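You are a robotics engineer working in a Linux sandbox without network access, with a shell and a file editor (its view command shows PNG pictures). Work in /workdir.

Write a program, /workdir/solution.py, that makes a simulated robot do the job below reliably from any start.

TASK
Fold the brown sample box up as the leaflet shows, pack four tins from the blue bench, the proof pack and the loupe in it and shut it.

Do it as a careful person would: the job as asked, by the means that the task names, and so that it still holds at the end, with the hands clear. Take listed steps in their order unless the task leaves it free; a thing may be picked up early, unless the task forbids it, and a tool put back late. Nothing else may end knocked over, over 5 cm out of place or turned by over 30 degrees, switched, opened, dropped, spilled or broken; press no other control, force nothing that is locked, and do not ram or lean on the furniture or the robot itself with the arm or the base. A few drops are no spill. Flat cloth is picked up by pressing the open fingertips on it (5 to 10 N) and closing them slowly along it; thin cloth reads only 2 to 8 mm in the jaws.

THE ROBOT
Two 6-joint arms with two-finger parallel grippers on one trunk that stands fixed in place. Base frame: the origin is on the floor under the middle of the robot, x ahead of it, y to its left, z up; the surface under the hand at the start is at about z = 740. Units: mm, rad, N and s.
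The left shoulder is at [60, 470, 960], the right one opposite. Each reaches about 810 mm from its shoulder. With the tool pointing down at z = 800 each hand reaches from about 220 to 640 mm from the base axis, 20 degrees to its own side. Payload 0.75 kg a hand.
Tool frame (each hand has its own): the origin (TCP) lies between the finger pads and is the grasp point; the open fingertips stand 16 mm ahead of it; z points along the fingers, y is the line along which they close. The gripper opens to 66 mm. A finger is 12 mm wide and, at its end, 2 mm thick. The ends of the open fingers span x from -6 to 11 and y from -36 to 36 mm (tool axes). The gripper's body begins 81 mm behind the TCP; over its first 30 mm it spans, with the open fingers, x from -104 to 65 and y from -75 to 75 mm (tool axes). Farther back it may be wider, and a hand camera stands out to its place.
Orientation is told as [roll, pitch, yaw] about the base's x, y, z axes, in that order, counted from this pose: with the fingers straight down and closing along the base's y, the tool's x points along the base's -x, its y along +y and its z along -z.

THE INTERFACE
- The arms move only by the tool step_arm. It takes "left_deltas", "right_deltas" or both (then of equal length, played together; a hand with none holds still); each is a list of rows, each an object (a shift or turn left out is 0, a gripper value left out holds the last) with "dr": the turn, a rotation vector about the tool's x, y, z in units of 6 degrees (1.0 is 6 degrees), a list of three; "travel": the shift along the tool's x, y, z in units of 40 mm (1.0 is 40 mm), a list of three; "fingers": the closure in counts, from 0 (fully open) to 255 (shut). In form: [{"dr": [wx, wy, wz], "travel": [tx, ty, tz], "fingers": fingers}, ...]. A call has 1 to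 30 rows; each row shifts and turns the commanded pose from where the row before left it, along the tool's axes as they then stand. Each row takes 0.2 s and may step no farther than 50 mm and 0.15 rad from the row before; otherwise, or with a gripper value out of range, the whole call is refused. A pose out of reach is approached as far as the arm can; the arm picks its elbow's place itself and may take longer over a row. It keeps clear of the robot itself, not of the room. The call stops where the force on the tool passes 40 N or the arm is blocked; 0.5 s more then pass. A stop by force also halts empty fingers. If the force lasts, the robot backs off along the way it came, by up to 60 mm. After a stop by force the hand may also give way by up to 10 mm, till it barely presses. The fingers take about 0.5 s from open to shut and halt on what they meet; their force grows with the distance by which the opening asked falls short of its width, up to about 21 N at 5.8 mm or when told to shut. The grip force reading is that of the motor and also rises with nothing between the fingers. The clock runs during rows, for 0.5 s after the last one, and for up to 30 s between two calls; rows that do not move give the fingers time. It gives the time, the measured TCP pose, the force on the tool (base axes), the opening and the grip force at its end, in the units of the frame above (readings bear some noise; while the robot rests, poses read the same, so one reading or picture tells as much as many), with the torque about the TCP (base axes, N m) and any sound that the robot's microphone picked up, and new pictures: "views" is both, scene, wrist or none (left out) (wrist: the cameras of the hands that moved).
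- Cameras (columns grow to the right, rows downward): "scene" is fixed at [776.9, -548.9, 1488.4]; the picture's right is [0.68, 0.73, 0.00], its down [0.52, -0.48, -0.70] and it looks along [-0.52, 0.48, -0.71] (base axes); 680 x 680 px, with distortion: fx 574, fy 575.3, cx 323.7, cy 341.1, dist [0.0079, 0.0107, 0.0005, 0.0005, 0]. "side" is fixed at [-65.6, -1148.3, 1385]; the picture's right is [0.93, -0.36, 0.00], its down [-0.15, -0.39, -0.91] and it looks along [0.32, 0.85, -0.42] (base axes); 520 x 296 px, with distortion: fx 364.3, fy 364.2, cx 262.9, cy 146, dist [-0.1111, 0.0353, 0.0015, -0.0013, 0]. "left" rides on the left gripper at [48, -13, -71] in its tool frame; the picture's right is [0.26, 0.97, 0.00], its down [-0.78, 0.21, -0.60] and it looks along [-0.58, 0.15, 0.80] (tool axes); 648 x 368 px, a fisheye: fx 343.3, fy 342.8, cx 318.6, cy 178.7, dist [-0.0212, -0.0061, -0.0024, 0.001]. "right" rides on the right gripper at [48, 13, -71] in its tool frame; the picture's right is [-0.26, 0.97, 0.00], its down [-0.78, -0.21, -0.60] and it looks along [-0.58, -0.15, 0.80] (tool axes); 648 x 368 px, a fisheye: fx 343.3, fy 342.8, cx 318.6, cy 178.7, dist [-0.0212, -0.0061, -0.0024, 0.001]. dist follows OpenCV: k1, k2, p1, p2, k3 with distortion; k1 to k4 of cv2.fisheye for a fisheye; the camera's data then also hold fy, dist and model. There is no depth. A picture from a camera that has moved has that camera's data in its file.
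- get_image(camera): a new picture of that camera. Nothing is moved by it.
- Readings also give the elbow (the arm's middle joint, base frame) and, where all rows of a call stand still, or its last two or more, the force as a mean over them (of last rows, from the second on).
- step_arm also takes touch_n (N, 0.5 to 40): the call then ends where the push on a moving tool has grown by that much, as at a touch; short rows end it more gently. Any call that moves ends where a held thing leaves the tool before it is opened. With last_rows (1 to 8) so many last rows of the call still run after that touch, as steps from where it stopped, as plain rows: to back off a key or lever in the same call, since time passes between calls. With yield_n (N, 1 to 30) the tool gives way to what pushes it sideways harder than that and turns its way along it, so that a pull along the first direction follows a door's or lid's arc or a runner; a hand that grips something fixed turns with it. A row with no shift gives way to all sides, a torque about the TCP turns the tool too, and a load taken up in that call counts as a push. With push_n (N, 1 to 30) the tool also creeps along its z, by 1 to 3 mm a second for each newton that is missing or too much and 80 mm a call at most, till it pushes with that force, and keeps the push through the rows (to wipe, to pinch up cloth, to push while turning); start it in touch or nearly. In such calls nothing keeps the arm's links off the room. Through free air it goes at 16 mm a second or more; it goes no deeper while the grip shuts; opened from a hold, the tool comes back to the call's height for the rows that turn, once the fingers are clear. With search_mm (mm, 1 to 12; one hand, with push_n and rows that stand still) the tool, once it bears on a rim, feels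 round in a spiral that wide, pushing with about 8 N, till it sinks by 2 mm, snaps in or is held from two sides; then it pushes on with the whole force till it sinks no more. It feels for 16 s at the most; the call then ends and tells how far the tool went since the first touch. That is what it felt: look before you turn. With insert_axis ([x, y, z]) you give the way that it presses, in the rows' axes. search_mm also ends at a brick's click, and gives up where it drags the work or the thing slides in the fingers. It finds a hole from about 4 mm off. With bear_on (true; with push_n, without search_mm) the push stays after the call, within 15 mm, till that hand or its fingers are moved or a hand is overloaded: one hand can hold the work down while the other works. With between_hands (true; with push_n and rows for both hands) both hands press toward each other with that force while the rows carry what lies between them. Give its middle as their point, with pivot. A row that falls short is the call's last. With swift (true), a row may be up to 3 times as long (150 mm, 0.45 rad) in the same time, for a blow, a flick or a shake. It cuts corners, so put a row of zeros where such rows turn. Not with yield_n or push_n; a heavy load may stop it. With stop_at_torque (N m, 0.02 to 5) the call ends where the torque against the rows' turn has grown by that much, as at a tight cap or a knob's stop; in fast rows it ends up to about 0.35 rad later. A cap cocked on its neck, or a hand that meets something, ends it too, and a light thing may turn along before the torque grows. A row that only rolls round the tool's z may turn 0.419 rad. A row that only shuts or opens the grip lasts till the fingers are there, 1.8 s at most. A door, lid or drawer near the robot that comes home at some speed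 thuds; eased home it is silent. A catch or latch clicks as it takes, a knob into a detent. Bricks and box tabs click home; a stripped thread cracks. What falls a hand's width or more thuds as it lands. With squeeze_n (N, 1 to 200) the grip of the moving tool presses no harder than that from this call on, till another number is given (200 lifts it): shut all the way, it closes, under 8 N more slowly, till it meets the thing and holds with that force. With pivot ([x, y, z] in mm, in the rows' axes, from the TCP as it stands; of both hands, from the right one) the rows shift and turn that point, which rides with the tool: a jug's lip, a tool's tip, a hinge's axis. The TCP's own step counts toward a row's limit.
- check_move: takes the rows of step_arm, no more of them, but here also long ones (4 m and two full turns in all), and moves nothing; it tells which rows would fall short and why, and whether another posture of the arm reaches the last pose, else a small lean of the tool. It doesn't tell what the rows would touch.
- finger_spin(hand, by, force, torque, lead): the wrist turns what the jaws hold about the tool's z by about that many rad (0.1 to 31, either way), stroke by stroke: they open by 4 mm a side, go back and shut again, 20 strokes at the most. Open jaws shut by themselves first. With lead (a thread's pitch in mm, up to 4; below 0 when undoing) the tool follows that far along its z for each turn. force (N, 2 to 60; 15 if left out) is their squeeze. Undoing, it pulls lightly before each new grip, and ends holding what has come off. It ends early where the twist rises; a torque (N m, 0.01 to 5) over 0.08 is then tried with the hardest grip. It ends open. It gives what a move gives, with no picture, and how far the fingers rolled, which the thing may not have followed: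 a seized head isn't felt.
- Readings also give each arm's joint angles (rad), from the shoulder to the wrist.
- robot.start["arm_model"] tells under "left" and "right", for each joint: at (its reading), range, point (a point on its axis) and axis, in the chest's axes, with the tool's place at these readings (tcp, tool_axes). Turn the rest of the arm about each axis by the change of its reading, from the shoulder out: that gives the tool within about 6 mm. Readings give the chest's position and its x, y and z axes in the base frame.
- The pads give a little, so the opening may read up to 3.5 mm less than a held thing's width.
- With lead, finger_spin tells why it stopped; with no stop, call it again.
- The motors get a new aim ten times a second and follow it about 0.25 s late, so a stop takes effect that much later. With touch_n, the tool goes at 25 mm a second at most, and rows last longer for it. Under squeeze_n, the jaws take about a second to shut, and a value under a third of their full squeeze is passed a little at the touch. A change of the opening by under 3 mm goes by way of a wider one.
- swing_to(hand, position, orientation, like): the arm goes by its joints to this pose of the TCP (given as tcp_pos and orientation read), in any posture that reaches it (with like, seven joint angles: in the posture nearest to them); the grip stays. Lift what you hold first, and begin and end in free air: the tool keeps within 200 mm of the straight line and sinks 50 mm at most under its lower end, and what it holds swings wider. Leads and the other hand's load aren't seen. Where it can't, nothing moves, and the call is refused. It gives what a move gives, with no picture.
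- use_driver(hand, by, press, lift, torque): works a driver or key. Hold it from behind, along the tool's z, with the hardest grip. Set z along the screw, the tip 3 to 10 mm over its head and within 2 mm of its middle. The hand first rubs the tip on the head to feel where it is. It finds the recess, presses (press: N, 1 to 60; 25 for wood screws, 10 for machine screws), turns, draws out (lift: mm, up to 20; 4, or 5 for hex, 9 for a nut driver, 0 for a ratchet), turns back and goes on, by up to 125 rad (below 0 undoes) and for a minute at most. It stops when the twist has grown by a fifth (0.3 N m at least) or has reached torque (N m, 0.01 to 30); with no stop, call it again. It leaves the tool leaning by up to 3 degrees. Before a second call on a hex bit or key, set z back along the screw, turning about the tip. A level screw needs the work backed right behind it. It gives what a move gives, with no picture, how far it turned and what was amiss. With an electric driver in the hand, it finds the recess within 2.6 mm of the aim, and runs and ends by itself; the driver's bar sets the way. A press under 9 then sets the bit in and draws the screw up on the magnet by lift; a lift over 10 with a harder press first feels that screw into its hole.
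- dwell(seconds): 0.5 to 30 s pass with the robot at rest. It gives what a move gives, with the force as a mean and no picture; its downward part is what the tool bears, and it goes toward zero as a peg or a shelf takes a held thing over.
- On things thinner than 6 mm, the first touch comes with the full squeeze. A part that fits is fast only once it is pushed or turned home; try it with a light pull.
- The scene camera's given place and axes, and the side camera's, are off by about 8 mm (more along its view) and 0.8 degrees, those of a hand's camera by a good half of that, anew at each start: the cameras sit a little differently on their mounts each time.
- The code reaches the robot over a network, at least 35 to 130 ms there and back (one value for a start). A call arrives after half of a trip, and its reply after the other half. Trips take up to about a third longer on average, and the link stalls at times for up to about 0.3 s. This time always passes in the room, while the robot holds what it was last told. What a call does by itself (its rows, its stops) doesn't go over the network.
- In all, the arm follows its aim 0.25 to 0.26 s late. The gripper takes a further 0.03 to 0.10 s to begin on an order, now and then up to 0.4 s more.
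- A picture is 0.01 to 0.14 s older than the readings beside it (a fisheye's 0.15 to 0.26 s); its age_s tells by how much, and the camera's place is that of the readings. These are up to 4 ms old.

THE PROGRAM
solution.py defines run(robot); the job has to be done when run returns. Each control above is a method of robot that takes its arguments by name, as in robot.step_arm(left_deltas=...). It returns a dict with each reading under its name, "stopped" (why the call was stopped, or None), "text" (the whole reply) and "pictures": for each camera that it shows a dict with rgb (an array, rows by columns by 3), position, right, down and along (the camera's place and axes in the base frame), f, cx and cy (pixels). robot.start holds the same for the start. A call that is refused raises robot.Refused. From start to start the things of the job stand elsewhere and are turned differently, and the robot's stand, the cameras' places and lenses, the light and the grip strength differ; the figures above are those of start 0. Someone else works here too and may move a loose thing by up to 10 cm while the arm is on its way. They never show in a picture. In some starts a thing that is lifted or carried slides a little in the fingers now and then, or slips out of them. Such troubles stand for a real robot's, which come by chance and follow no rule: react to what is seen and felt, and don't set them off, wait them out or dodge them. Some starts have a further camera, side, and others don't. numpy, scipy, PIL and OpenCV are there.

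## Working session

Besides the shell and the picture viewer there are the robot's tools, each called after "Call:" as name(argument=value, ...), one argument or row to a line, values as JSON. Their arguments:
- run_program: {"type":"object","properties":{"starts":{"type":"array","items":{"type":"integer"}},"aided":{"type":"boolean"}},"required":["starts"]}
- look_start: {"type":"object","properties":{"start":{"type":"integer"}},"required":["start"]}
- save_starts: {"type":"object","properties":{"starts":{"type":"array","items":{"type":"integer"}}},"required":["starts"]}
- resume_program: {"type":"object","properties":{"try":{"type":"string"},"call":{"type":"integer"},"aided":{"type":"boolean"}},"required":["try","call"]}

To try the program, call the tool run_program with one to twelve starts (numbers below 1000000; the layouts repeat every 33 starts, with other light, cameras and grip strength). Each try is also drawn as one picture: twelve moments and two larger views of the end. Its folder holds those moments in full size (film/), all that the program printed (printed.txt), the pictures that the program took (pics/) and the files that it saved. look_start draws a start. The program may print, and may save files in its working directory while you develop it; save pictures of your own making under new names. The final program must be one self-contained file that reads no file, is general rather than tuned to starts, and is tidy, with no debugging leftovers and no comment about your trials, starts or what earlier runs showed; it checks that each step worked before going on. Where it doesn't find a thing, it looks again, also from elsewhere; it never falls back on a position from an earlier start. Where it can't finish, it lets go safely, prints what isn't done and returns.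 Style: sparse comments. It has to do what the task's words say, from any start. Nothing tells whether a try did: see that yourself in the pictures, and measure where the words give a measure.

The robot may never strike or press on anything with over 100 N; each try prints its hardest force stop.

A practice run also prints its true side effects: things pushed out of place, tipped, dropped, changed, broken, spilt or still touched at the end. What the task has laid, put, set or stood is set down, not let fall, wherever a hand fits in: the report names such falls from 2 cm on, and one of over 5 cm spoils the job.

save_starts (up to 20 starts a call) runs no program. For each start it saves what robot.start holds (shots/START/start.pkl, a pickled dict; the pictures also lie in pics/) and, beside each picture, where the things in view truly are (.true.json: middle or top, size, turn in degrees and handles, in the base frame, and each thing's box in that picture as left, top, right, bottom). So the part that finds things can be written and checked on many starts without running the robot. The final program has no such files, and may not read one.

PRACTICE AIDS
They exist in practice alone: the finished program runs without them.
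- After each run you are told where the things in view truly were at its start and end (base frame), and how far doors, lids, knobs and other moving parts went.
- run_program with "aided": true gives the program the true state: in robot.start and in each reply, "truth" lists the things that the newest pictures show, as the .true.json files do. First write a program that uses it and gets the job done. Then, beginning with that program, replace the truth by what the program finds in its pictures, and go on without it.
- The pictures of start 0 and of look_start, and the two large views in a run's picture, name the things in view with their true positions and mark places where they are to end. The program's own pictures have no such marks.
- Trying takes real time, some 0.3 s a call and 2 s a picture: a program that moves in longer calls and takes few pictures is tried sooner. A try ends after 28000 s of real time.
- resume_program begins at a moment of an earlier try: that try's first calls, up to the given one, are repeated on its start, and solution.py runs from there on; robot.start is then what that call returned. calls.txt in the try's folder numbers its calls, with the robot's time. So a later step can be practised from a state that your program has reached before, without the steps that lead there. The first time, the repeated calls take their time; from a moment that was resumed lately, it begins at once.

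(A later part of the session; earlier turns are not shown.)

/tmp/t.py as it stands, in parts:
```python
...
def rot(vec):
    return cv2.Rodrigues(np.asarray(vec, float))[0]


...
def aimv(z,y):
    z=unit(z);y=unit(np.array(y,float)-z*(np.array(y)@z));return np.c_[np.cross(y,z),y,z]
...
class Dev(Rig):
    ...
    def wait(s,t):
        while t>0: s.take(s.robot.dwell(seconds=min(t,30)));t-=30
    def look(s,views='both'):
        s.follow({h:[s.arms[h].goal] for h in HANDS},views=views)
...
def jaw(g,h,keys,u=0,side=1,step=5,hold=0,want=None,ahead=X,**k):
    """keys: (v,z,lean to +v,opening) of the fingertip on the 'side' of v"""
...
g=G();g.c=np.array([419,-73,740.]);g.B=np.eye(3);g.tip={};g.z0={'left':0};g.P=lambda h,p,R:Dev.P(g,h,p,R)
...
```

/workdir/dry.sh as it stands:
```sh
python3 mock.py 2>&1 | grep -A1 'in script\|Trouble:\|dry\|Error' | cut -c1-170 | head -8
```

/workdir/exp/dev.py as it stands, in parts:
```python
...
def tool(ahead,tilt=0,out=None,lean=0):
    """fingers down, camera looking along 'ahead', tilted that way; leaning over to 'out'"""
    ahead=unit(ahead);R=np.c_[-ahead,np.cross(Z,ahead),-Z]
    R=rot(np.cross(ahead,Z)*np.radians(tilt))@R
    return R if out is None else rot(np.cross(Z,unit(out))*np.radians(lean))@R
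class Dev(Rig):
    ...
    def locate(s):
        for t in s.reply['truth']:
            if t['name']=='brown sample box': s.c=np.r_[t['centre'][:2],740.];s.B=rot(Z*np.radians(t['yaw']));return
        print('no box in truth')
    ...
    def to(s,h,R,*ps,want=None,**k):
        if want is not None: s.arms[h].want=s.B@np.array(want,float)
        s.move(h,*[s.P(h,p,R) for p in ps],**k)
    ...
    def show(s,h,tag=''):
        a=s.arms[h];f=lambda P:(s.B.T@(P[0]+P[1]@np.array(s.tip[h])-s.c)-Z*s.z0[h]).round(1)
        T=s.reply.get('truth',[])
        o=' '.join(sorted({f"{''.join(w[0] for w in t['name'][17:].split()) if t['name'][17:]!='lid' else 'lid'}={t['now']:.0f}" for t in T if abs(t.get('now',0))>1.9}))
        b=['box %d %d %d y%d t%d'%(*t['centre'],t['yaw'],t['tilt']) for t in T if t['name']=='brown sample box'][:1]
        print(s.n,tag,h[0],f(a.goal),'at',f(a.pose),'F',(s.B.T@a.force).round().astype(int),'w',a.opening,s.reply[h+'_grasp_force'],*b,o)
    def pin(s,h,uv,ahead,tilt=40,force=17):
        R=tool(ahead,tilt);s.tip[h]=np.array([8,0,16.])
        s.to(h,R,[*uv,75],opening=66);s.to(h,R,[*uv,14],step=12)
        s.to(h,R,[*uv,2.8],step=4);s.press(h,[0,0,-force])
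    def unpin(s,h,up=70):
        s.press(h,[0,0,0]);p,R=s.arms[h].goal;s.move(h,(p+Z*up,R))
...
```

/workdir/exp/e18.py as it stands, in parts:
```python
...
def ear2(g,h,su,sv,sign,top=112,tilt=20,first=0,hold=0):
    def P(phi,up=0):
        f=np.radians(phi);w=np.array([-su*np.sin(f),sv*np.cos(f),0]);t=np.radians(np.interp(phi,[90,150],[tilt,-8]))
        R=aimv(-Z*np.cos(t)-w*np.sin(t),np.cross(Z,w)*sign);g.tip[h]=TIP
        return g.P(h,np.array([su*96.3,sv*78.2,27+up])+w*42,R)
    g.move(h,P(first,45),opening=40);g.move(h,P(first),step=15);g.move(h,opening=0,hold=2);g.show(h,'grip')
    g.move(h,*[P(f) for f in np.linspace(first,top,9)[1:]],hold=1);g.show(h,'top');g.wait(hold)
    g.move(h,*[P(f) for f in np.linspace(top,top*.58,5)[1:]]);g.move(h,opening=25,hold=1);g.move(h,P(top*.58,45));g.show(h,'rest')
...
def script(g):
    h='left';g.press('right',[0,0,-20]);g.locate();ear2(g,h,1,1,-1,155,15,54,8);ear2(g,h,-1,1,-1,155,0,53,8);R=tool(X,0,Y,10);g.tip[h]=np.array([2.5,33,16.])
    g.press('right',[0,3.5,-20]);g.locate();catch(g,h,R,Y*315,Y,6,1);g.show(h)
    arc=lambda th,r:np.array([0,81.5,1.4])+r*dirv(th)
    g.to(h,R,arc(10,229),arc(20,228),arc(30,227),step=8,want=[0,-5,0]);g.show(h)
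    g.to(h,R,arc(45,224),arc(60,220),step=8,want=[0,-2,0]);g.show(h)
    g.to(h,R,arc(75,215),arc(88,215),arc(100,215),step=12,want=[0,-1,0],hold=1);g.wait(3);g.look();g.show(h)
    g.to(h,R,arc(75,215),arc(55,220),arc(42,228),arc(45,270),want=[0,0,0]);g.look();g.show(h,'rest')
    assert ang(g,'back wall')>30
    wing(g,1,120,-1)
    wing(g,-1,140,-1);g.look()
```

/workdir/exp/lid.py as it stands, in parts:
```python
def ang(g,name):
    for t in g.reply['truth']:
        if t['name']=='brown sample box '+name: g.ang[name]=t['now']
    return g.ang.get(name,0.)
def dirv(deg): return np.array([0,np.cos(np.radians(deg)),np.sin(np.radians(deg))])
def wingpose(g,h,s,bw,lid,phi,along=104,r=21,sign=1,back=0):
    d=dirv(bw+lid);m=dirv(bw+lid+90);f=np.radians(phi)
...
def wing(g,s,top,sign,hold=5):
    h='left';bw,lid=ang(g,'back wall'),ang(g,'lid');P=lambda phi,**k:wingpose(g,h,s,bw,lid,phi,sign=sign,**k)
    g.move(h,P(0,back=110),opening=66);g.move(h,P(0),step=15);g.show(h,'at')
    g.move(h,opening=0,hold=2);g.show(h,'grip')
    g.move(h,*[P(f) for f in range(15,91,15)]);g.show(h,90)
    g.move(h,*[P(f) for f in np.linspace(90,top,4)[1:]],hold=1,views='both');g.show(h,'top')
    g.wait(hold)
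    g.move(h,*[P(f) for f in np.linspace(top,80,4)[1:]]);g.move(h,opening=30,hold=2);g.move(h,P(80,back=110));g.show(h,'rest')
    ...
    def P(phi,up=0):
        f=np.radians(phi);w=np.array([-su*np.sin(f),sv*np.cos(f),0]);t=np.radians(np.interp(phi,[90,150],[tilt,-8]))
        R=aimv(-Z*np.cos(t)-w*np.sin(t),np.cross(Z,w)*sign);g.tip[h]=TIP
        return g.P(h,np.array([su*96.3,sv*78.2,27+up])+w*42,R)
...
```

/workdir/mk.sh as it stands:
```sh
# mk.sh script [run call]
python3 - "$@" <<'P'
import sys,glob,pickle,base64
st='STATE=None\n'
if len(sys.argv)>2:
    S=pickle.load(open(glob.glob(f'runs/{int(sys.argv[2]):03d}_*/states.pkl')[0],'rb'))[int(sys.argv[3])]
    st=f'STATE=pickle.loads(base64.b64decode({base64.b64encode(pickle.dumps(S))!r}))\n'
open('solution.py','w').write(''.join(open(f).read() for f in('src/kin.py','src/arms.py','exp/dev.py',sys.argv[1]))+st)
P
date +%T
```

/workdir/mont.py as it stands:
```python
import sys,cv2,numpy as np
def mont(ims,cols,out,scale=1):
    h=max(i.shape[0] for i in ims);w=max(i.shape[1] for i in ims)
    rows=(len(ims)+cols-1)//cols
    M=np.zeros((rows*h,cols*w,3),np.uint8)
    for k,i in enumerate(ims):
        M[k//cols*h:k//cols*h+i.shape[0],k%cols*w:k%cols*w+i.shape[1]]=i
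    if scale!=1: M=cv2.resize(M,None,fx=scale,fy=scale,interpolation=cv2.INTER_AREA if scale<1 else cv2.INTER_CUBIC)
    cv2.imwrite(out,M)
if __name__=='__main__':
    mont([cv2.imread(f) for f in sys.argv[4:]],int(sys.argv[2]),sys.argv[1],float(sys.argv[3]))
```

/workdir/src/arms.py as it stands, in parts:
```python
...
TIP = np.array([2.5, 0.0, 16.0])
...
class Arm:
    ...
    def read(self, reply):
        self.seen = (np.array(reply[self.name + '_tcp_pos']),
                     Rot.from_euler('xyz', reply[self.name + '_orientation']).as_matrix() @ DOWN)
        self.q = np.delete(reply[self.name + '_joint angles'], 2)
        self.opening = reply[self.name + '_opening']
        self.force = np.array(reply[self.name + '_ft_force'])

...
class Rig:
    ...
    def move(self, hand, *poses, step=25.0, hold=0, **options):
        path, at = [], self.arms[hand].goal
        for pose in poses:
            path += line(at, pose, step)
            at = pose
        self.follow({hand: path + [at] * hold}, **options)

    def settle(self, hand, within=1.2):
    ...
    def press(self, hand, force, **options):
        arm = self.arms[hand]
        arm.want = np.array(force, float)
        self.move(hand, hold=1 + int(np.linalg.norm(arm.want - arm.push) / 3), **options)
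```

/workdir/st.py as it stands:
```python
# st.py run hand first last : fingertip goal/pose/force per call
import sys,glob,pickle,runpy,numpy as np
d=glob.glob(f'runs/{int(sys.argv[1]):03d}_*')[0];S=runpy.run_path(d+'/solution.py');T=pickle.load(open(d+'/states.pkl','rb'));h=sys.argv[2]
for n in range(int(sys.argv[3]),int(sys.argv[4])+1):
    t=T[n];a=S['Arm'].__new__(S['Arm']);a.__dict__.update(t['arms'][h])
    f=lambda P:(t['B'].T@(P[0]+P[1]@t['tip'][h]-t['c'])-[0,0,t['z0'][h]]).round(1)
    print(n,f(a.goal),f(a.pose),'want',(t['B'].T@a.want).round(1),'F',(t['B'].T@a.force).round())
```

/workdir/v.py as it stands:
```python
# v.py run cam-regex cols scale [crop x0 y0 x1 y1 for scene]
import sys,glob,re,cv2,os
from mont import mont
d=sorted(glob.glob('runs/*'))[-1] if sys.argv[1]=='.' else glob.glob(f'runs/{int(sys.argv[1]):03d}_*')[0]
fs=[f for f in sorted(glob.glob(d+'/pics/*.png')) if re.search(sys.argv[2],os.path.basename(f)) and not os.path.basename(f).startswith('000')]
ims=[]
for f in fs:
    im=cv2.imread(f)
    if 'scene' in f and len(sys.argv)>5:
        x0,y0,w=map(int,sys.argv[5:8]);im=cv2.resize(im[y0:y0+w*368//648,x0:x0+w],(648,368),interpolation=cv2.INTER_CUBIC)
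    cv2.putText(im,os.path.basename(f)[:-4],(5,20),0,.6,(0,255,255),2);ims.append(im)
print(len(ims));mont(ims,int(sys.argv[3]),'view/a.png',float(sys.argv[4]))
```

```bash
cd /workdir && sed -i 's/ear2(g,h,-1,1,-1,155/ear2(g,h,-1,1,1,155/' exp/e18.py; sh mk.sh exp/e18.py 31 130; sh dry.sh; cat >> /tmp/t.py <<'E'
print('---')
for su,sign in((1,-1),(-1,1)):
  for phi in(54,90,155):
    f=np.radians(phi);w=np.array([-su*np.sin(f),np.cos(f),0]);R=aimv(-Z,np.cross(Z,w)*sign);print(su,phi,'dummy towards',-R[:,0].round(2))
E
python3 /tmp/t.py | tail -6
```

```text
23:10:03
dry run ok, calls 54
1 54 dummy towards [ 0.81 -0.59 -0.  ]
1 90 dummy towards [ 1. -0. -0.]
1 155 dummy towards [ 0.42  0.91 -0.  ]
-1 54 dummy towards [ 0.81  0.59 -0.  ]
-1 90 dummy towards [ 1.  0. -0.]
-1 155 dummy towards [ 0.42 -0.91 -0.  ]
```

```bash
cd /workdir && python3 - <<'E'
s=open('exp/dev.py').read()
s=s.replace("def pin(s,h,uv,ahead,tilt=40,force=17):","def pin(s,h,uv,ahead,tilt=40,force=17,z=2.8):").replace("s.to(h,R,[*uv,75],opening=66);s.to(h,R,[*uv,14],step=12)","s.to(h,R,[*uv,max(75,z+30)],opening=66);s.to(h,R,[*uv,z+11],step=12);s.settle(h)").replace("[*uv,2.8],step=4","[*uv,z],step=4")
open('exp/dev.py','w').write(s)
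t=open('exp/e18.py').read()
t=t.replace("ear2(g,h,-1,1,1,155,0,53,8);","g.press('right',[0,0,0]);g.move('right',opening=40,hold=2);g.unpin('right');g.pin('right',[0,-78.2],Y,35,12,48.2);g.show('right');ear2(g,h,-1,1,1,155,0,53,8);g.unpin('right',40);grab(g);")
t+='''def grab(g):
    h='right';g.locate();g.tip[h]=TIP;R=tool(X)
    g.to(h,R,[0,-78.2,80],opening=40);g.to(h,R,[0,-78.2,15],step=12);g.move(h,opening=0,hold=2)
'''
open('exp/e18.py','w').write(t)
E
sh mk.sh exp/e18.py 31 130; sh dry.sh
```

```text
23:10:14
dry run ok, calls 70
```

Call:
resume_program(
  try="031_start24",
  call=130,
  aided=true,
)

```text
start 24: the program ran to its end; ended at 361 s after 50 calls; force stops 0; side effects: ink box front is still touched; ink box inner is still touched; picture: runs/034_start24/film.png
truly, at the start (base frame, mm): brown sample box middle [358.0, -62.0, 741.0], turned -2.0 degrees; tin middle [462.0, -279.0, 749.0], turned -76.0 degrees; brown sample box inside top [358.0, -60.0, 743.0], turned -2.0 degrees; tin middle [549.0, -331.0, 749.0], turned 8.0 degrees; tin middle [270.0, 390.0, 749.0], turned 169.0 degrees; tin middle [610.0, 250.0, 749.0], turned -110.0 degrees; proof pack middle [386.0, -320.0, 749.0], turned 150.0 degrees; loupe middle [537.0, 337.0, 749.0], turned 175.0 degrees; brown sample box inner wall middle [353.0, -217.0, 741.0], turned to 0.0 degrees (shut 90.0, open 0.0); brown sample box wall top middle [354.0, -192.0, 741.0], turned to -0.0 degrees (shut 90.0, open 0.0); brown sample box front wall middle [355.0, -166.0, 741.0], turned to -0.0 degrees (shut 90.0, open 0.0); brown sample box lid middle [363.0, 141.0, 741.0], turned to 0.0 degrees (shut 90.0, open 0.0); brown sample box left lid wing middle [254.0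, 147.0, 741.0], turned to 0.0 degrees (shut 90.0, open 0.0); brown sample box back wall middle [360.0, 42.0, 741.0], turned to -0.0 degrees (shut 90.0, open 0.0); brown sample box right front ear middle [474.0, -172.0, 741.0], turned to -0.0 degrees (shut 90.0, open 0.0); brown sample box left back ear middle [242.0, 45.0, 741.0], turned to 0.0 degrees (shut 90.0, open 0.0)
truly, at the end (base frame, mm): brown sample box middle [359.0, -17.0, 742.0], turned -1.0 degrees; tin middle [462.0, -280.0, 749.0], turned -76.0 degrees; brown sample box inside top [359.0, -15.0, 743.0], turned -1.0 degrees; tin middle [549.0, -331.0, 749.0], turned 8.0 degrees; tin middle [270.0, 390.0, 749.0], turned 169.0 degrees; tin middle [610.0, 250.0, 749.0], turned -110.0 degrees; proof pack middle [386.0, -320.0, 749.0], turned 150.0 degrees; loupe middle [537.0, 337.0, 749.0], turned 175.0 degrees; brown sample box inner wall middle [358.0, -92.0, 764.0], turned to 89.9 degrees (shut 90.0, open 0.0); brown sample box front wall middle [358.0, -99.0, 764.0], turned to 90.3 degrees (shut 90.0, open 0.0); brown sample box wall top middle [358.0, -95.0, 786.0], turned to 90.8 degrees (shut 90.0, open 0.0); brown sample box left front ear middle [290.0, -94.0, 763.0], turned to 89.8 degrees (shut 90.0, open 0.0); brown sample box right side middle [455.0, -19.0, 764.0], turned to 91.4 degrees (shut 90.0, open 0.0); brown sample box left side middle [264.0, -15.0, 764.0], turned to 91.4 degrees (shut 90.0, open 0.0); brown sample box right back ear middle [432.0, 60.0, 764.0], turned to 88.9 degrees (shut 90.0, open 0.0); brown sample box left back ear middle [291.0, 63.0, 764.0], turned to 88.0 degrees (shut 90.0, open 0.0)
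truly, parts that move: brown sample box inner wall turns from 90 (shut) to 0 (open) degrees: 0 at the start, 0 to 90.1 on the way, 89.9 at the end; brown sample box wall top turns from 90 (shut) to 0 (open) degrees: -0 at the start, -0 to 91.4 on the way, 90.8 at the end; brown sample box front wall turns from 90 (shut) to 0 (open) degrees: -0 at the start, -0 to 90.4 on the way, 90.3 at the end; brown sample box lid turns from 90 (shut) to 0 (open) degrees: 0 at the start, 0 to 1.5 on the way, 0.2 at the end; brown sample box left lid wing turns from 90 (shut) to 0 (open) degrees: 0 at the start, 0 to 0.1 on the way, 0.1 at the end; brown sample box back wall turns from 90 (shut) to 0 (open) degrees: -0 at the start, -0.8 to 0.1 on the way, -0.4 at the end; brown sample box right front ear turns from 90 (shut) to 0 (open) degrees: -0 at the start, -0 to -0 on the way, -0 at the end; brown sample box left back ear turns from 90 (shut) to 0 (open) degrees: 0 at the start, 0 to 154.6 on the way, 88 at the end
134 grip l [ 62.3 102.9  27. ] at [ 59.9 102.7  22.6] F [-2  0  4] w 2.0 31.8 box 361 -19 741 y-1 t0 fw=90 iw=89 rbe=52 rs=90 wt=91
135 top l [78.6 40.1 27. ] at [66.8 30.5 23.5] F [-10   7   2] w 2.0 31.8 box 358 -20 741 y1 t0 fw=90 iw=89 lbe=52 ls=92 rbe=148 rs=89 wt=91
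139 rest l [54.3 78.3 72. ] at [52.  77.4 69.7] F [ 1 -1 -5] w 24.8 0.0 box 359 -19 742 y-1 t0 fw=90 iw=89 lbe=52 ls=92 rbe=89 rs=92 wt=91
149  r [  0.  -78.2  48.2] at [  1.8 -78.3  47.4] F [-3 -2 16] w 66.0 0.1 box 359 -19 742 y-1 t0 fw=89 iw=89 lbe=52 ls=92 rbe=89 rs=92 wt=90
152 grip l [-62.8 103.5  27. ] at [-63.9 103.5  24.4] F [ 0 -1  4] w 2.0 31.7 box 359 -19 741 y-1 t0 fw=89 iw=89 lbe=50 ls=91 wt=90
153 top l [-78.6  40.1  27. ] at [-79.5  38.5  24.7] F [  7 -12 -10] w 2.0 32.2 box 359 -19 742 y-1 t0 fw=89 iw=89 lbe=154 ls=89 rbe=89 rs=92 wt=90
157 rest l [-54.3  78.3  72. ] at [-53.8  78.2  69.8] F [ 1 -2 -6] w 24.8 0.2 box 359 -18 742 y-1 t0 fw=89 iw=89 lbe=88 ls=92 rbe=89 rs=92 wt=90
  slide [[6.5, -0.8], [-2.6, -0.9], [-2.6, -0.9]] 1 [-0.9 -1.2  2.3]
  lifted -3.1 6.5
173  l [ -5.9 312.4   6.1] at [ -4.6 311.9   6.5] F [  6   8 -10] w 66.0 1.2 box 359 -18 741 y-1 t0 fw=90 iw=90 ls=91 rs=91 wt=91
174  l [  0.  278.1 114.9] at [ -4.6 263.5 117.6] F [ 1  0 -6] w 66.0 0.0 box 360 -18 742 y-1 t0 fw=90 iw=90 ls=91 rbe=89 rs=91 wt=91
175  l [  0.  191.5 191.9] at [ -3.5 185.1 192.7] F [-7  7 -2] w 66.0 0.0 box 360 -18 742 y-1 t0 fw=90 iw=90 lbe=88 ls=91 rbe=89 rs=91 wt=91
178  l [  0.   44.2 213.1] at [ -1.8  40.8 213. ] F [-7 12 -4] w 66.0 0.0 box 359 -17 742 y-1 t0 fw=90 iw=90 lbe=88 ls=91 rbe=89 rs=91 wt=91
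180 rest l [ -0.  272.4 192.3] at [  1.2 272.  194.3] F [ 1 -2 -7] w 66.0 0.2 box 359 -17 742 y-1 t0 fw=90 iw=90 lbe=88 lfe=90 ls=91 rbe=89 rs=91 wt=91
EXC AssertionError() [323, 391]
180  l [ -0.  272.4 192.3] at [  1.2 272.  194.3] F [ 1 -2 -7] w 66.0 0.2 box 359 -17 742 y-1 t0 fw=90 iw=90 lbe=88 lfe=90 ls=91 rbe=89 rs=91 wt=91
180  r [ -0.  -78.2  15. ] at [  0.2 -77.   14.5] F [ 2 -4 30] w 8.5 31.6 box 359 -17 742 y-1 t0 fw=90 iw=90 lbe=88 lfe=90 ls=91 rbe=89 rs=91 wt=91
```

```bash
cd /workdir; python3 st.py 34 right 159 165; cat exp/lid.py > exp/e19.py; cat >> exp/e19.py <<'E'
def script(g):
    h='right';g.locate();g.tip[h]=TIP;g.press(h,[0,0,-3])
    def tilt(d):
        M=rot(X*np.radians(d));g.to('right',M@tool(X),np.array([0,-83,0])+M@[0,4.8,15],step=3,hold=2)
    l='left';R=tool(X,0,Y,45);g.tip[l]=np.array([2.5,33,16.])
    g.to(l,R,[0,340,110],opening=66);g.to(l,R,[0,340,20])
    tilt(15);g.look();print([(t['name'][17:],t.get('now'),t['centre']) for t in g.reply['truth'] if 'lid' in t['name'] or 'back wall' in t['name']]);g.show(h)
    g.to(l,R,[0,300,8],step=8);tilt(0);g.press(h,[0,0,-15]);g.look();g.show(l)
    arc=lambda th,r:np.array([0,81.5,1.4])+r*dirv(th)
    for th,lean in((15,45),(30,45),(45,40),(60,30),(80,15),(100,5)):
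        g.to(l,tool(X,0,Y,lean),arc(th,205),step=10,views='both');g.show(l,th);print(ang(g,'back wall'),ang(g,'lid'),ang(g,'lid flap'))
E
sh mk.sh exp/e19.py 34 164; sh dry.sh
```

```text
159 [  0.  -78.2  88.2] [  0.1 -77.8  89.2] want [0. 0. 0.] F [ 0.  1. -7.]
160 [ -0.  -78.2  80. ] [  1.  -78.   81.1] want [0. 0. 0.] F [ -7. -10.   1.]
161 [ -0.  -78.2  15. ] [  0.1 -78.3  15.4] want [0. 0. 0.] F [ 0. -1.  3.]
162 [ -0.  -78.2  15. ] [ -0.1 -77.9  15.2] want [0. 0. 0.] F [1. 1. 6.]
163 [ -0.  -78.2  15. ] [  0.2 -77.9  15. ] want [ -0.1   3.5 -20. ] F [-0. -7. 30.]
164 [ -0.  -78.2  15. ] [  0.2 -77.8  14.7] want [ -0.1   3.5 -20. ] F [-0. -7. 31.]
165 [ -0.  -78.2  15. ] [  0.2 -77.8  14.7] want [ -0.1   3.5 -20. ] F [-1. -7. 30.]
23:14:04
  File "solution.py", line 389, in script
    tilt(15);g.look();print([(t['name'][17:],t.get('now'),t['centre']) for t in g.reply['truth'] if 'lid' in t['name'] or 'back wall' in t['name']]);g.show(h)
--
KeyError: 'centre'

--
AssertionError: Traceback (most recent call last):
  File "solution.py", line 323, in run
```

Call:
resume_program(
  try="034_start24",
  call=164,
  aided=true,
)

```text
start 24: the program ran to its end; ended at 357 s after 15 calls; force stops 0; side effects: ink box front is still touched; ink box inner is still touched; ink box flap is still touched; picture: runs/035_start24/film.png
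truly, at the start (base frame, mm): brown sample box middle [358.0, -62.0, 741.0], turned -2.0 degrees; tin middle [462.0, -279.0, 749.0], turned -76.0 degrees; brown sample box inside top [358.0, -60.0, 743.0], turned -2.0 degrees; tin middle [549.0, -331.0, 749.0], turned 8.0 degrees; tin middle [270.0, 390.0, 749.0], turned 169.0 degrees; tin middle [610.0, 250.0, 749.0], turned -110.0 degrees; proof pack middle [386.0, -320.0, 749.0], turned 150.0 degrees; loupe middle [537.0, 337.0, 749.0], turned 175.0 degrees; brown sample box inner wall middle [353.0, -217.0, 741.0], turned to 0.0 degrees (shut 90.0, open 0.0); brown sample box wall top middle [354.0, -192.0, 741.0], turned to -0.0 degrees (shut 90.0, open 0.0); brown sample box front wall middle [355.0, -166.0, 741.0], turned to -0.0 degrees (shut 90.0, open 0.0); brown sample box lid middle [363.0, 141.0, 741.0], turned to 0.0 degrees (shut 90.0, open 0.0); brown sample box left lid wing middle [254.0, 147.0, 741.0], turned to 0.0 degrees (shut 90.0, open 0.0); brown sample box back wall middle [360.0, 42.0, 741.0], turned to -0.0 degrees (shut 90.0, open 0.0); brown sample box right front ear middle [474.0, -172.0, 741.0], turned to -0.0 degrees (shut 90.0, open 0.0); brown sample box left back ear middle [242.0, 45.0, 741.0], turned to 0.0 degrees (shut 90.0, open 0.0)
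truly, at the end (base frame, mm): brown sample box middle [361.0, -20.0, 742.0], turned -1.0 degrees; tin middle [462.0, -280.0, 749.0], turned -76.0 degrees; brown sample box inside top [361.0, -18.0, 744.0], turned -1.0 degrees; tin middle [549.0, -331.0, 749.0], turned 8.0 degrees; tin middle [270.0, 390.0, 749.0], turned 169.0 degrees; tin middle [610.0, 250.0, 749.0], turned -110.0 degrees; proof pack middle [386.0, -320.0, 749.0], turned 150.0 degrees; loupe middle [537.0, 337.0, 749.0], turned 175.0 degrees; brown sample box inner wall middle [359.0, -95.0, 764.0], turned to 89.7 degrees (shut 90.0, open 0.0); brown sample box front wall middle [359.0, -102.0, 764.0], turned to 90.3 degrees (shut 90.0, open 0.0); brown sample box wall top middle [359.0, -98.0, 786.0], turned to 91.0 degrees (shut 90.0, open 0.0); brown sample box lid flap middle [362.0, 32.0, 956.0], turned to 1.8 degrees (shut 90.0, open 0.0); brown sample box lid middle [363.0, 49.0, 863.0], turned to 11.1 degrees (shut 90.0, open 0.0); brown sample box right side middle [457.0, -23.0, 765.0], turned to 91.4 degrees (shut 90.0, open 0.0); brown sample box left side middle [265.0, -18.0, 765.0], turned to 91.4 degrees (shut 90.0, open 0.0); brown sample box right lid wing middle [472.0, 46.0, 866.0], turned to 0.0 degrees (shut 90.0, open 0.0)
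truly, parts that move: brown sample box inner wall turns from 90 (shut) to 0 (open) degrees: 0 at the start, 0 to 90.1 on the way, 89.7 at the end; brown sample box wall top turns from 90 (shut) to 0 (open) degrees: -0 at the start, -0 to 91.4 on the way, 91 at the end; brown sample box front wall turns from 90 (shut) to 0 (open) degrees: -0 at the start, -0 to 90.5 on the way, 90.3 at the end; brown sample box lid turns from 90 (shut) to 0 (open) degrees: 0 at the start, -4.7 to 13.5 on the way, 11.1 at the end; brown sample box left lid wing turns from 90 (shut) to 0 (open) degrees: 0 at the start, 0 to 0.1 on the way, 0.1 at the end; brown sample box back wall turns from 90 (shut) to 0 (open) degrees: -0 at the start, -0.8 to 0.1 on the way, -0.1 at the end; brown sample box right front ear turns from 90 (shut) to 0 (open) degrees: -0 at the start, -0 to 89.8 on the way, 89.8 at the end; brown sample box left back ear turns from 90 (shut) to 0 (open) degrees: 0 at the start, 0 to 154.6 on the way, 88.1 at the end
[('lid flap', 0.0, [362.0, 271.0, 803.0]), ('lid', -3.6, [361.0, 177.0, 794.0])]
169  r [  0.  -82.2  15.7] at [ -0.4 -83.7  15.5] F [ 8  7 -5] w 8.5 31.5 box 358 -23 761 y-1 t14 fw=90 iw=90 lid=-4 ls=91 rbe=89 rs=91 wt=91
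173  l [  0. 300.   8.] at [  1.1 300.8   6.3] F [-4  2  4] w 66.0 0.2 box 361 -20 741 y-2 t0 fw=90 iw=90 lfe=90 rfe=90 rs=91 wt=91
174 15 l [  0.  279.5  54.5] at [  1.8 284.   52.5] F [ 0  2 -8] w 66.0 0.7 box 361 -20 742 y-2 t0 fw=90 iw=90 lfe=90 lid=9 ls=91 rs=91 wt=91
0.0 8.6 0.8
175 30 l [  0.  259.  103.9] at [  1.  261.  102.3] F [ 1 -1 -8] w 66.0 0.5 box 361 -20 743 y-2 t1 fw=90 iw=90 lfe=90 lid=13 ls=91 rs=91 wt=91
0.0 13.0 1.7
176 45 l [  0.  226.5 146.4] at [  1.3 229.6 143.5] F [ 1 -1 -8] w 66.0 0.4 box 361 -20 743 y-2 t1 fw=90 iw=90 lfe=90 lid=14 ls=91 rs=91 wt=91
0.0 13.5 1.8
177 60 l [  0.  184.  178.9] at [  2.2 186.8 176.3] F [-7  6 -2] w 66.0 0.2 box 361 -20 743 y-2 t1 fw=90 iw=90 lfe=90 lid=13 ls=91 rs=91 wt=91
0.0 12.9 1.8
178 80 l [  0.  117.1 203.3] at [  2.7 120.1 200.6] F [-8  9 -3] w 66.0 0.5 box 361 -20 743 y-1 t1 fw=90 iw=90 lfe=90 lid=12 ls=91 rs=91 wt=91
0.0 12.2 1.8
179 100 l [  0.   45.9 203.3] at [  3.   49.2 200.2] F [-11  15  -3] w 66.0 0.4 box 361 -20 742 y-1 t0 fw=90 iw=90 lid=11 ls=91 rs=91 wt=91
0.0 11.1 1.8
```

```bash
cd /workdir && python3 v.py . 'scene' 4 .6 80 220 420
```

```text
8
```

View /workdir/view/a.png

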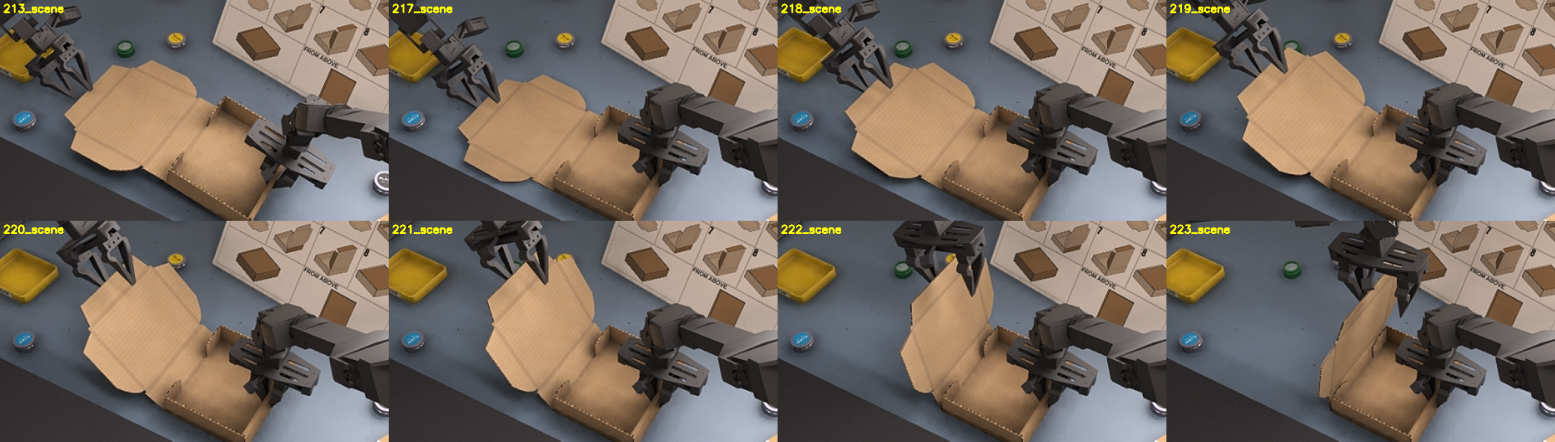

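```bash
cd /workdir; python3 - <<'E'
s=open('exp/lid.py').read()
s=s.replace("def ang(g,name):\n","""def ang(g,name):
    for t in g.reply['truth']:
        if t['name']=='brown sample box lid' and 'pivot' in t:
            p=g.B.T@(np.array(t['centre'])-g.c)-[0,81.5,1.4];l=np.radians(t['now'])
            g.ang['back wall']=np.degrees(np.arctan2(p[2],p[1])-np.arctan2(76.6*np.sin(l),45+76.6*np.cos(l)));g.ang['lid']=t['now']
""")
s+='''
def lidshow(g,tag=''):
    g.show('left',tag);print('     bw %.0f lid %.0f'%(ang(g,'back wall'),ang(g,'lid')))
def flappose(g,h,bw,lid,phi,r=8,back=0,u=0):
    p=np.array([u,81.5,1.4])+45*dirv(bw)+153.2*dirv(bw+lid)+(r+back)*dirv(bw+lid+phi);g.tip[h]=TIP
    return g.P(h,p,tool(X,0,Y,90-bw-lid-phi))
'''
open('exp/lid.py','w').write(s)
open('exp/e20.py','w').write(s+'''
def script(g):
    h='left';g.locate();arc=lambda th,r:np.array([0,81.5,1.4])+r*dirv(th)
    g.wait(8)
    g.to(h,tool(X,0,Y,15),arc(75,205));g.to(h,tool(X,0,Y,35),arc(55,205),arc(42,207));g.to(h,tool(X,0,Y,35),arc(44,270));g.look();lidshow(g,'rest')
    wing(g,1,120,-1);lidshow(g)
    wing(g,-1,140,-1);g.look();lidshow(g)
''')
E
sh mk.sh exp/e20.py 35 179; sh dry.sh
```

```text
23:18:07
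dry run ok, calls 21
```

Call:
resume_program(
  try="035_start24",
  call=179,
  aided=true,
)

```text
start 24: the program ran to its end; ended at 418 s after 24 calls; force stops 0; side effects: ink box front is still touched; ink box inner is still touched; picture: runs/036_start24/film.png
truly, at the start (base frame, mm): brown sample box middle [358.0, -62.0, 741.0], turned -2.0 degrees; tin middle [462.0, -279.0, 749.0], turned -76.0 degrees; brown sample box inside top [358.0, -60.0, 743.0], turned -2.0 degrees; tin middle [549.0, -331.0, 749.0], turned 8.0 degrees; tin middle [270.0, 390.0, 749.0], turned 169.0 degrees; tin middle [610.0, 250.0, 749.0], turned -110.0 degrees; proof pack middle [386.0, -320.0, 749.0], turned 150.0 degrees; loupe middle [537.0, 337.0, 749.0], turned 175.0 degrees; brown sample box inner wall middle [353.0, -217.0, 741.0], turned to 0.0 degrees (shut 90.0, open 0.0); brown sample box wall top middle [354.0, -192.0, 741.0], turned to -0.0 degrees (shut 90.0, open 0.0); brown sample box front wall middle [355.0, -166.0, 741.0], turned to -0.0 degrees (shut 90.0, open 0.0); brown sample box lid middle [363.0, 141.0, 741.0], turned to 0.0 degrees (shut 90.0, open 0.0); brown sample box left lid wing middle [254.0, 147.0, 741.0], turned to 0.0 degrees (shut 90.0, open 0.0); brown sample box back wall middle [360.0, 42.0, 741.0], turned to -0.0 degrees (shut 90.0, open 0.0); brown sample box right front ear middle [474.0, -172.0, 741.0], turned to -0.0 degrees (shut 90.0, open 0.0); brown sample box left back ear middle [242.0, 45.0, 741.0], turned to 0.0 degrees (shut 90.0, open 0.0)
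truly, at the end (base frame, mm): brown sample box middle [361.0, -19.0, 741.0], turned -1.0 degrees; tin middle [462.0, -280.0, 749.0], turned -76.0 degrees; brown sample box inside top [361.0, -17.0, 743.0], turned -1.0 degrees; tin middle [549.0, -331.0, 749.0], turned 8.0 degrees; tin middle [270.0, 390.0, 749.0], turned 169.0 degrees; tin middle [610.0, 250.0, 749.0], turned -110.0 degrees; proof pack middle [386.0, -320.0, 749.0], turned 150.0 degrees; loupe middle [537.0, 337.0, 749.0], turned 175.0 degrees; brown sample box inner wall middle [359.0, -94.0, 764.0], turned to 89.4 degrees (shut 90.0, open 0.0); brown sample box front wall middle [359.0, -100.0, 764.0], turned to 90.0 degrees (shut 90.0, open 0.0); brown sample box wall top middle [359.0, -97.0, 786.0], turned to 91.3 degrees (shut 90.0, open 0.0); brown sample box left front ear middle [292.0, -96.0, 763.0], turned to 89.6 degrees (shut 90.0, open 0.0); brown sample box right side middle [457.0, -20.0, 764.0], turned to 91.3 degrees (shut 90.0, open 0.0); brown sample box lid flap middle [365.0, 228.0, 881.0], turned to -1.4 degrees (shut 90.0, open 0.0); brown sample box left side middle [265.0, -17.0, 764.0], turned to 91.3 degrees (shut 90.0, open 0.0); brown sample box left lid wing middle [268.0, 148.0, 836.0], turned to 78.4 degrees (shut 90.0, open 0.0)
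truly, parts that move: brown sample box inner wall turns from 90 (shut) to 0 (open) degrees: 0 at the start, 0 to 90.1 on the way, 89.4 at the end; brown sample box wall top turns from 90 (shut) to 0 (open) degrees: -0 at the start, -0 to 91.3 on the way, 91.3 at the end; brown sample box front wall turns from 90 (shut) to 0 (open) degrees: -0 at the start, -0 to 90.5 on the way, 90 at the end; brown sample box lid turns from 90 (shut) to 0 (open) degrees: 0 at the start, -6.2 to 13.5 on the way, -2.4 at the end; brown sample box left lid wing turns from 90 (shut) to 0 (open) degrees: 0 at the start, 0 to 134.8 on the way, 78.4 at the end; brown sample box back wall turns from 90 (shut) to 0 (open) degrees: -0 at the start, -0 to -0 on the way, -0 at the end; brown sample box right front ear turns from 90 (shut) to 0 (open) degrees: -0 at the start, -0 to -0 on the way, -0 at the end; brown sample box left back ear turns from 90 (shut) to 0 (open) degrees: 0 at the start, 0 to 88.1 on the way, 88.1 at the end
184 rest l [  0.  275.7 189. ] at [  2.3 276.7 187.8] F [ 1 -1 -7] w 66.0 0.1 box 361 -20 741 y-1 t0 fw=90 iw=90 lfe=90 ls=91 rs=91 wt=91
     bw 43 lid 0
186 at l [113.1 191.  102.5] at [112.  192.6  99.7] F [-7  4  4] w 66.0 0.1 box 361 -20 741 y-1 t0 fw=90 iw=90 lfe=90 rs=91 wt=91
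187 grip l [113.1 191.  102.5] at [113.4 191.3 100.8] F [-10   3   5] w 2.0 31.5 box 361 -20 741 y-1 t0 fw=90 iw=90 lfe=90 rs=91 wt=91
188 90 l [ 92.1 176.7 117.9] at [ 92.8 174.4 119.3] F [12 -6 -3] w 2.0 32.1 box 360 -19 741 y-1 t0 fw=90 iw=90 lfe=90 lid=6 rlw=89 rs=91 wt=91
189 top l [ 81.6 178.6 115.8] at [ 83.3 180.5 115. ] F [ 9 -5 -2] w 2.0 31.9 box 360 -19 741 y-1 t0 fw=90 iw=90 lf=-3 lid=4 ls=91 rlw=119 rs=91 wt=91
193 rest l [ 99.  243.9 204.9] at [100.6 245.6 202.9] F [ 2 -1 -6] w 29.9 0.1 box 360 -19 741 y-1 t0 fw=90 iw=90 ls=91 rbe=89 rlw=69 rs=91 wt=91
193  l [ 99.  243.9 204.9] at [100.6 245.6 202.9] F [ 2 -1 -6] w 29.9 0.1 box 360 -19 741 y-1 t0 fw=90 iw=90 ls=91 rbe=89 rlw=69 rs=91 wt=91
     bw 43 lid 0
195 at l [-113.1  191.   102.5] at [-113.3  192.1  101.1] F [-4  4  3] w 66.0 0.0 box 360 -19 741 y-1 t0 fw=90 iw=90 lid=-2 ls=91 rs=91 wt=91
196 grip l [-113.1  191.   102.5] at [-111.6  190.9  101.1] F [-4  3  3] w 1.7 32.2 box 360 -19 741 y-1 t0 fw=90 iw=90 ls=91 rs=91 wt=91
197 90 l [-92.1 176.7 117.9] at [-93.  174.6 118.1] F [-5  2  0] w 2.0 31.8 box 360 -19 742 y-1 t0 fw=90 iw=89 lid=4 llw=88 ls=91 rs=91 wt=91
198 top l [-76.  181.8 112.4] at [-77.9 185.3 109. ] F [-11   8   3] w 2.0 31.6 box 360 -18 741 y-1 t0 fw=90 iw=89 lf=-13 lfe=90 lid=-5 llw=134 rs=91 wt=91
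202 rest l [-99.  243.9 204.9] at [-97.1 245.1 203.9] F [ 1 -1 -6] w 29.9 0.2 box 361 -19 741 y-1 t0 fw=90 iw=89 lfe=90 llw=78 ls=91 rs=91 wt=91
203  l [-99.  243.9 204.9] at [-96.9 245.1 204.3] F [ 2 -1 -6] w 29.9 0.0 box 361 -19 741 y-1 t0 fw=90 iw=89 lfe=90 llw=78 ls=91 rs=91 wt=91
     bw 43 lid 0
```

```bash
cd /workdir && python3 v.py . 'scene' 4 .6 80 220 420
```

```text
5
```

View /workdir/view/a.png

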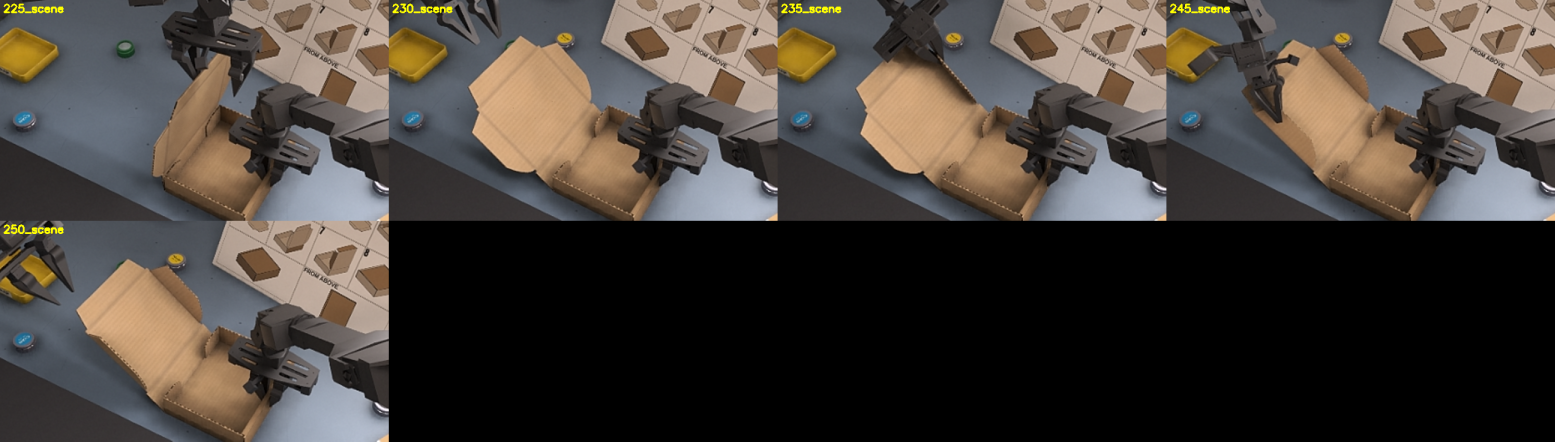

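```bash
cd /workdir; cat >> exp/lid.py <<'E'
def lidflap(g,top,low=15,hold=5):
    h='left';bw=ang(g,'back wall');P=lambda b,phi,**k:flappose(g,h,b,0,phi,**k)
    g.move(h,P(bw,0,back=70),opening=66);g.move(h,P(bw,0),step=15);g.move(h,opening=0,hold=2);lidshow(g,'grip')
    g.move(h,*[P(bw+(low-bw)*t,top*t) for t in np.linspace(0,1,10)[1:]],hold=1,views='both');lidshow(g,'top');g.wait(hold)
    g.move(h,*[P(low+(bw-4-low)*t,top*(1-.42*t)) for t in np.linspace(0,1,5)[1:]]);g.move(h,opening=40,hold=2);g.move(h,P(bw-4,top*.58,back=70),views='both');lidshow(g,'rest')
def lidpt(al,a=100,bw=90):
    b=min(al,bw);p=np.array([0,81.5,1.4])+45*dirv(b)+a*dirv(al)-1.4*dirv(al+90);return p[1],p[2]
E
cat exp/lid.py > exp/e21.py; cat >> exp/e21.py <<'E'
def script(g):
    h='left';g.locate()
    g.press('right',[0,0,0]);g.move('right',opening=40,hold=2);g.unpin('right');g.pin('right',[10,-78.2],Y,40,12,48.2);g.show('right')
    lidflap(g,130)
    b=ang(g,'back wall')+ang(g,'lid')
    jaw(g,h,[(270,225,20,66),(*lidpt(b-4,190),45,66)],u=-35,step=25)
    jaw(g,h,[(*lidpt(b-5),45,66)],u=-35,step=15,views='scene')
    jaw(g,h,[(*lidpt(a),45,66) for a in(55,70,85,100,115,130,145)],u=-35,step=12,views='both');lidshow(g,145)
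    jaw(g,h,[(*lidpt(145),45,0)],u=-35,step=6)
    for a in(155,162,168,174,181):
        jaw(g,h,[(*lidpt(a),40,0)],u=-35,step=5,views='both');lidshow(g,a)
E
sh mk.sh exp/e21.py 36 203; sh dry.sh
```

```text
23:21:53
dry run ok, calls 27
```

Call:
resume_program(
  try="036_start24",
  call=203,
  aided=true,
)

```text
start 24: the program ran to its end; ended at 464 s after 20 calls; force stops 1, the hardest at 40 N; side effects: ink box roll is still touched; ink box lid is still touched; ink box flap is still touched; picture: runs/037_start24/film.png
truly, at the start (base frame, mm): brown sample box middle [358.0, -62.0, 741.0], turned -2.0 degrees; tin middle [462.0, -279.0, 749.0], turned -76.0 degrees; brown sample box inside top [358.0, -60.0, 743.0], turned -2.0 degrees; tin middle [549.0, -331.0, 749.0], turned 8.0 degrees; tin middle [270.0, 390.0, 749.0], turned 169.0 degrees; tin middle [610.0, 250.0, 749.0], turned -110.0 degrees; proof pack middle [386.0, -320.0, 749.0], turned 150.0 degrees; loupe middle [537.0, 337.0, 749.0], turned 175.0 degrees; brown sample box inner wall middle [353.0, -217.0, 741.0], turned to 0.0 degrees (shut 90.0, open 0.0); brown sample box wall top middle [354.0, -192.0, 741.0], turned to -0.0 degrees (shut 90.0, open 0.0); brown sample box front wall middle [355.0, -166.0, 741.0], turned to -0.0 degrees (shut 90.0, open 0.0); brown sample box lid middle [363.0, 141.0, 741.0], turned to 0.0 degrees (shut 90.0, open 0.0); brown sample box left lid wing middle [254.0, 147.0, 741.0], turned to 0.0 degrees (shut 90.0, open 0.0); brown sample box back wall middle [360.0, 42.0, 741.0], turned to -0.0 degrees (shut 90.0, open 0.0); brown sample box right front ear middle [474.0, -172.0, 741.0], turned to -0.0 degrees (shut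 90.0, open 0.0); brown sample box left back ear middle [242.0, 45.0, 741.0], turned to 0.0 degrees (shut 90.0, open 0.0)
truly, at the end (base frame, mm): brown sample box middle [378.0, -37.0, 741.0], turned 0.0 degrees; tin middle [462.0, -280.0, 749.0], turned -76.0 degrees; brown sample box inside top [378.0, -35.0, 743.0], turned 0.0 degrees; tin middle [549.0, -331.0, 749.0], turned 8.0 degrees; tin middle [270.0, 390.0, 749.0], turned 169.0 degrees; tin middle [610.0, 250.0, 749.0], turned -110.0 degrees; proof pack middle [386.0, -320.0, 749.0], turned 150.0 degrees; loupe middle [537.0, 337.0, 749.0], turned 175.0 degrees; brown sample box wall top middle [379.0, -115.0, 786.0], turned to 90.1 degrees (shut 90.0, open 0.0); brown sample box lid flap middle [377.0, 42.0, 945.0], turned to 74.3 degrees (shut 90.0, open 0.0); brown sample box front wall middle [379.0, -118.0, 764.0], turned to 90.5 degrees (shut 90.0, open 0.0); brown sample box inner wall middle [379.0, -111.0, 764.0], turned to 88.9 degrees (shut 90.0, open 0.0); brown sample box lid middle [377.0, 52.0, 863.0], turned to -6.5 degrees (shut 90.0, open 0.0); brown sample box left lid wing middle [282.0, 34.0, 867.0], turned to 78.4 degrees (shut 90.0, open 0.0); brown sample box left front ear middle [311.0, -116.0, 764.0], turned to 89.9 degrees (shut 90.0, open 0.0); brown sample box right side middle [474.0, -36.0, 764.0], turned to 91.1 degrees (shut 90.0, open 0.0)
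truly, parts that move: brown sample box inner wall turns from 90 (shut) to 0 (open) degrees: 0 at the start, 0 to 89.7 on the way, 88.9 at the end; brown sample box wall top turns from 90 (shut) to 0 (open) degrees: -0 at the start, -0 to 91.3 on the way, 90.1 at the end; brown sample box front wall turns from 90 (shut) to 0 (open) degrees: -0 at the start, -0 to 90.5 on the way, 90.5 at the end; brown sample box lid turns from 90 (shut) to 0 (open) degrees: 0 at the start, -6.5 to 11.1 on the way, -6.5 at the end; brown sample box left lid wing turns from 90 (shut) to 0 (open) degrees: 0 at the start, 0 to 134.8 on the way, 78.4 at the end; brown sample box back wall turns from 90 (shut) to 0 (open) degrees: -0 at the start, -0 to -0 on the way, -0 at the end; brown sample box right front ear turns from 90 (shut) to 0 (open) degrees: -0 at the start, -0 to -0 on the way, -0 at the end; brown sample box left back ear turns from 90 (shut) to 0 (open) degrees: 0 at the start, 0 to 0 on the way, 0 at the end
212  r [ 10.  -78.2  48.2] at [ 10.3 -78.7  47.3] F [-2  0 20] w 66.0 0.0 box 361 -19 741 y-1 t0 fw=89 iw=89 lfe=90 llw=78 ls=91 rs=91 wt=90
215 grip l [ -0.  233.4 140.9] at [  0.1 234.3 138.6] F [-7  3  1] w 1.7 32.2 box 361 -19 741 y-1 t0 fw=89 iw=89 lfe=90 llw=78 rs=91 wt=90
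     bw 42 lid -1
216 top l [ -0.  266.4  57.3] at [ -2.  261.4  55.9] F [-6  4  2] w 2.0 31.7 box 359 -17 743 y0 t1 fw=89 iw=89 lf=130 llw=78 rlw=69 rs=91 wt=90
     bw 14 lid -0
220 rest l [  0.  204.8 196.2] at [  0.6 204.5 193.8] F [-7 10 -1] w 39.8 0.0 box 360 -17 742 y0 t1 fw=89 iw=89 lf=76 ls=91 rlw=69 rs=91 wt=90
     bw 27 lid -0
EXC Trouble('stopped in row 22 (left hand): the force on the tool passed its limit at 40 N (the readings are from after the stop); the commanded pose is now the measured one') [323, 407, 320, 206]
223  l [-35.    0.4 104.9] at [-15.8  69.2 140.9] F [ 5 -4  1] w 66.0 0.6 box 378 -37 741 y0 t0 fw=90 iw=89 lf=74 lfe=90 lid=-6 llw=78 rs=91 wt=90
223  r [ 10.  -78.2  48.2] at [ 30.  -96.5  47.4] F [0 0 2] w 66.0 0.1 box 378 -37 741 y0 t0 fw=90 iw=89 lf=74 lfe=90 lid=-6 llw=78 rs=91 wt=90
```

```bash
cd /workdir && python3 v.py . 'scene' 4 .6 130 260 380
```

```text
5
```

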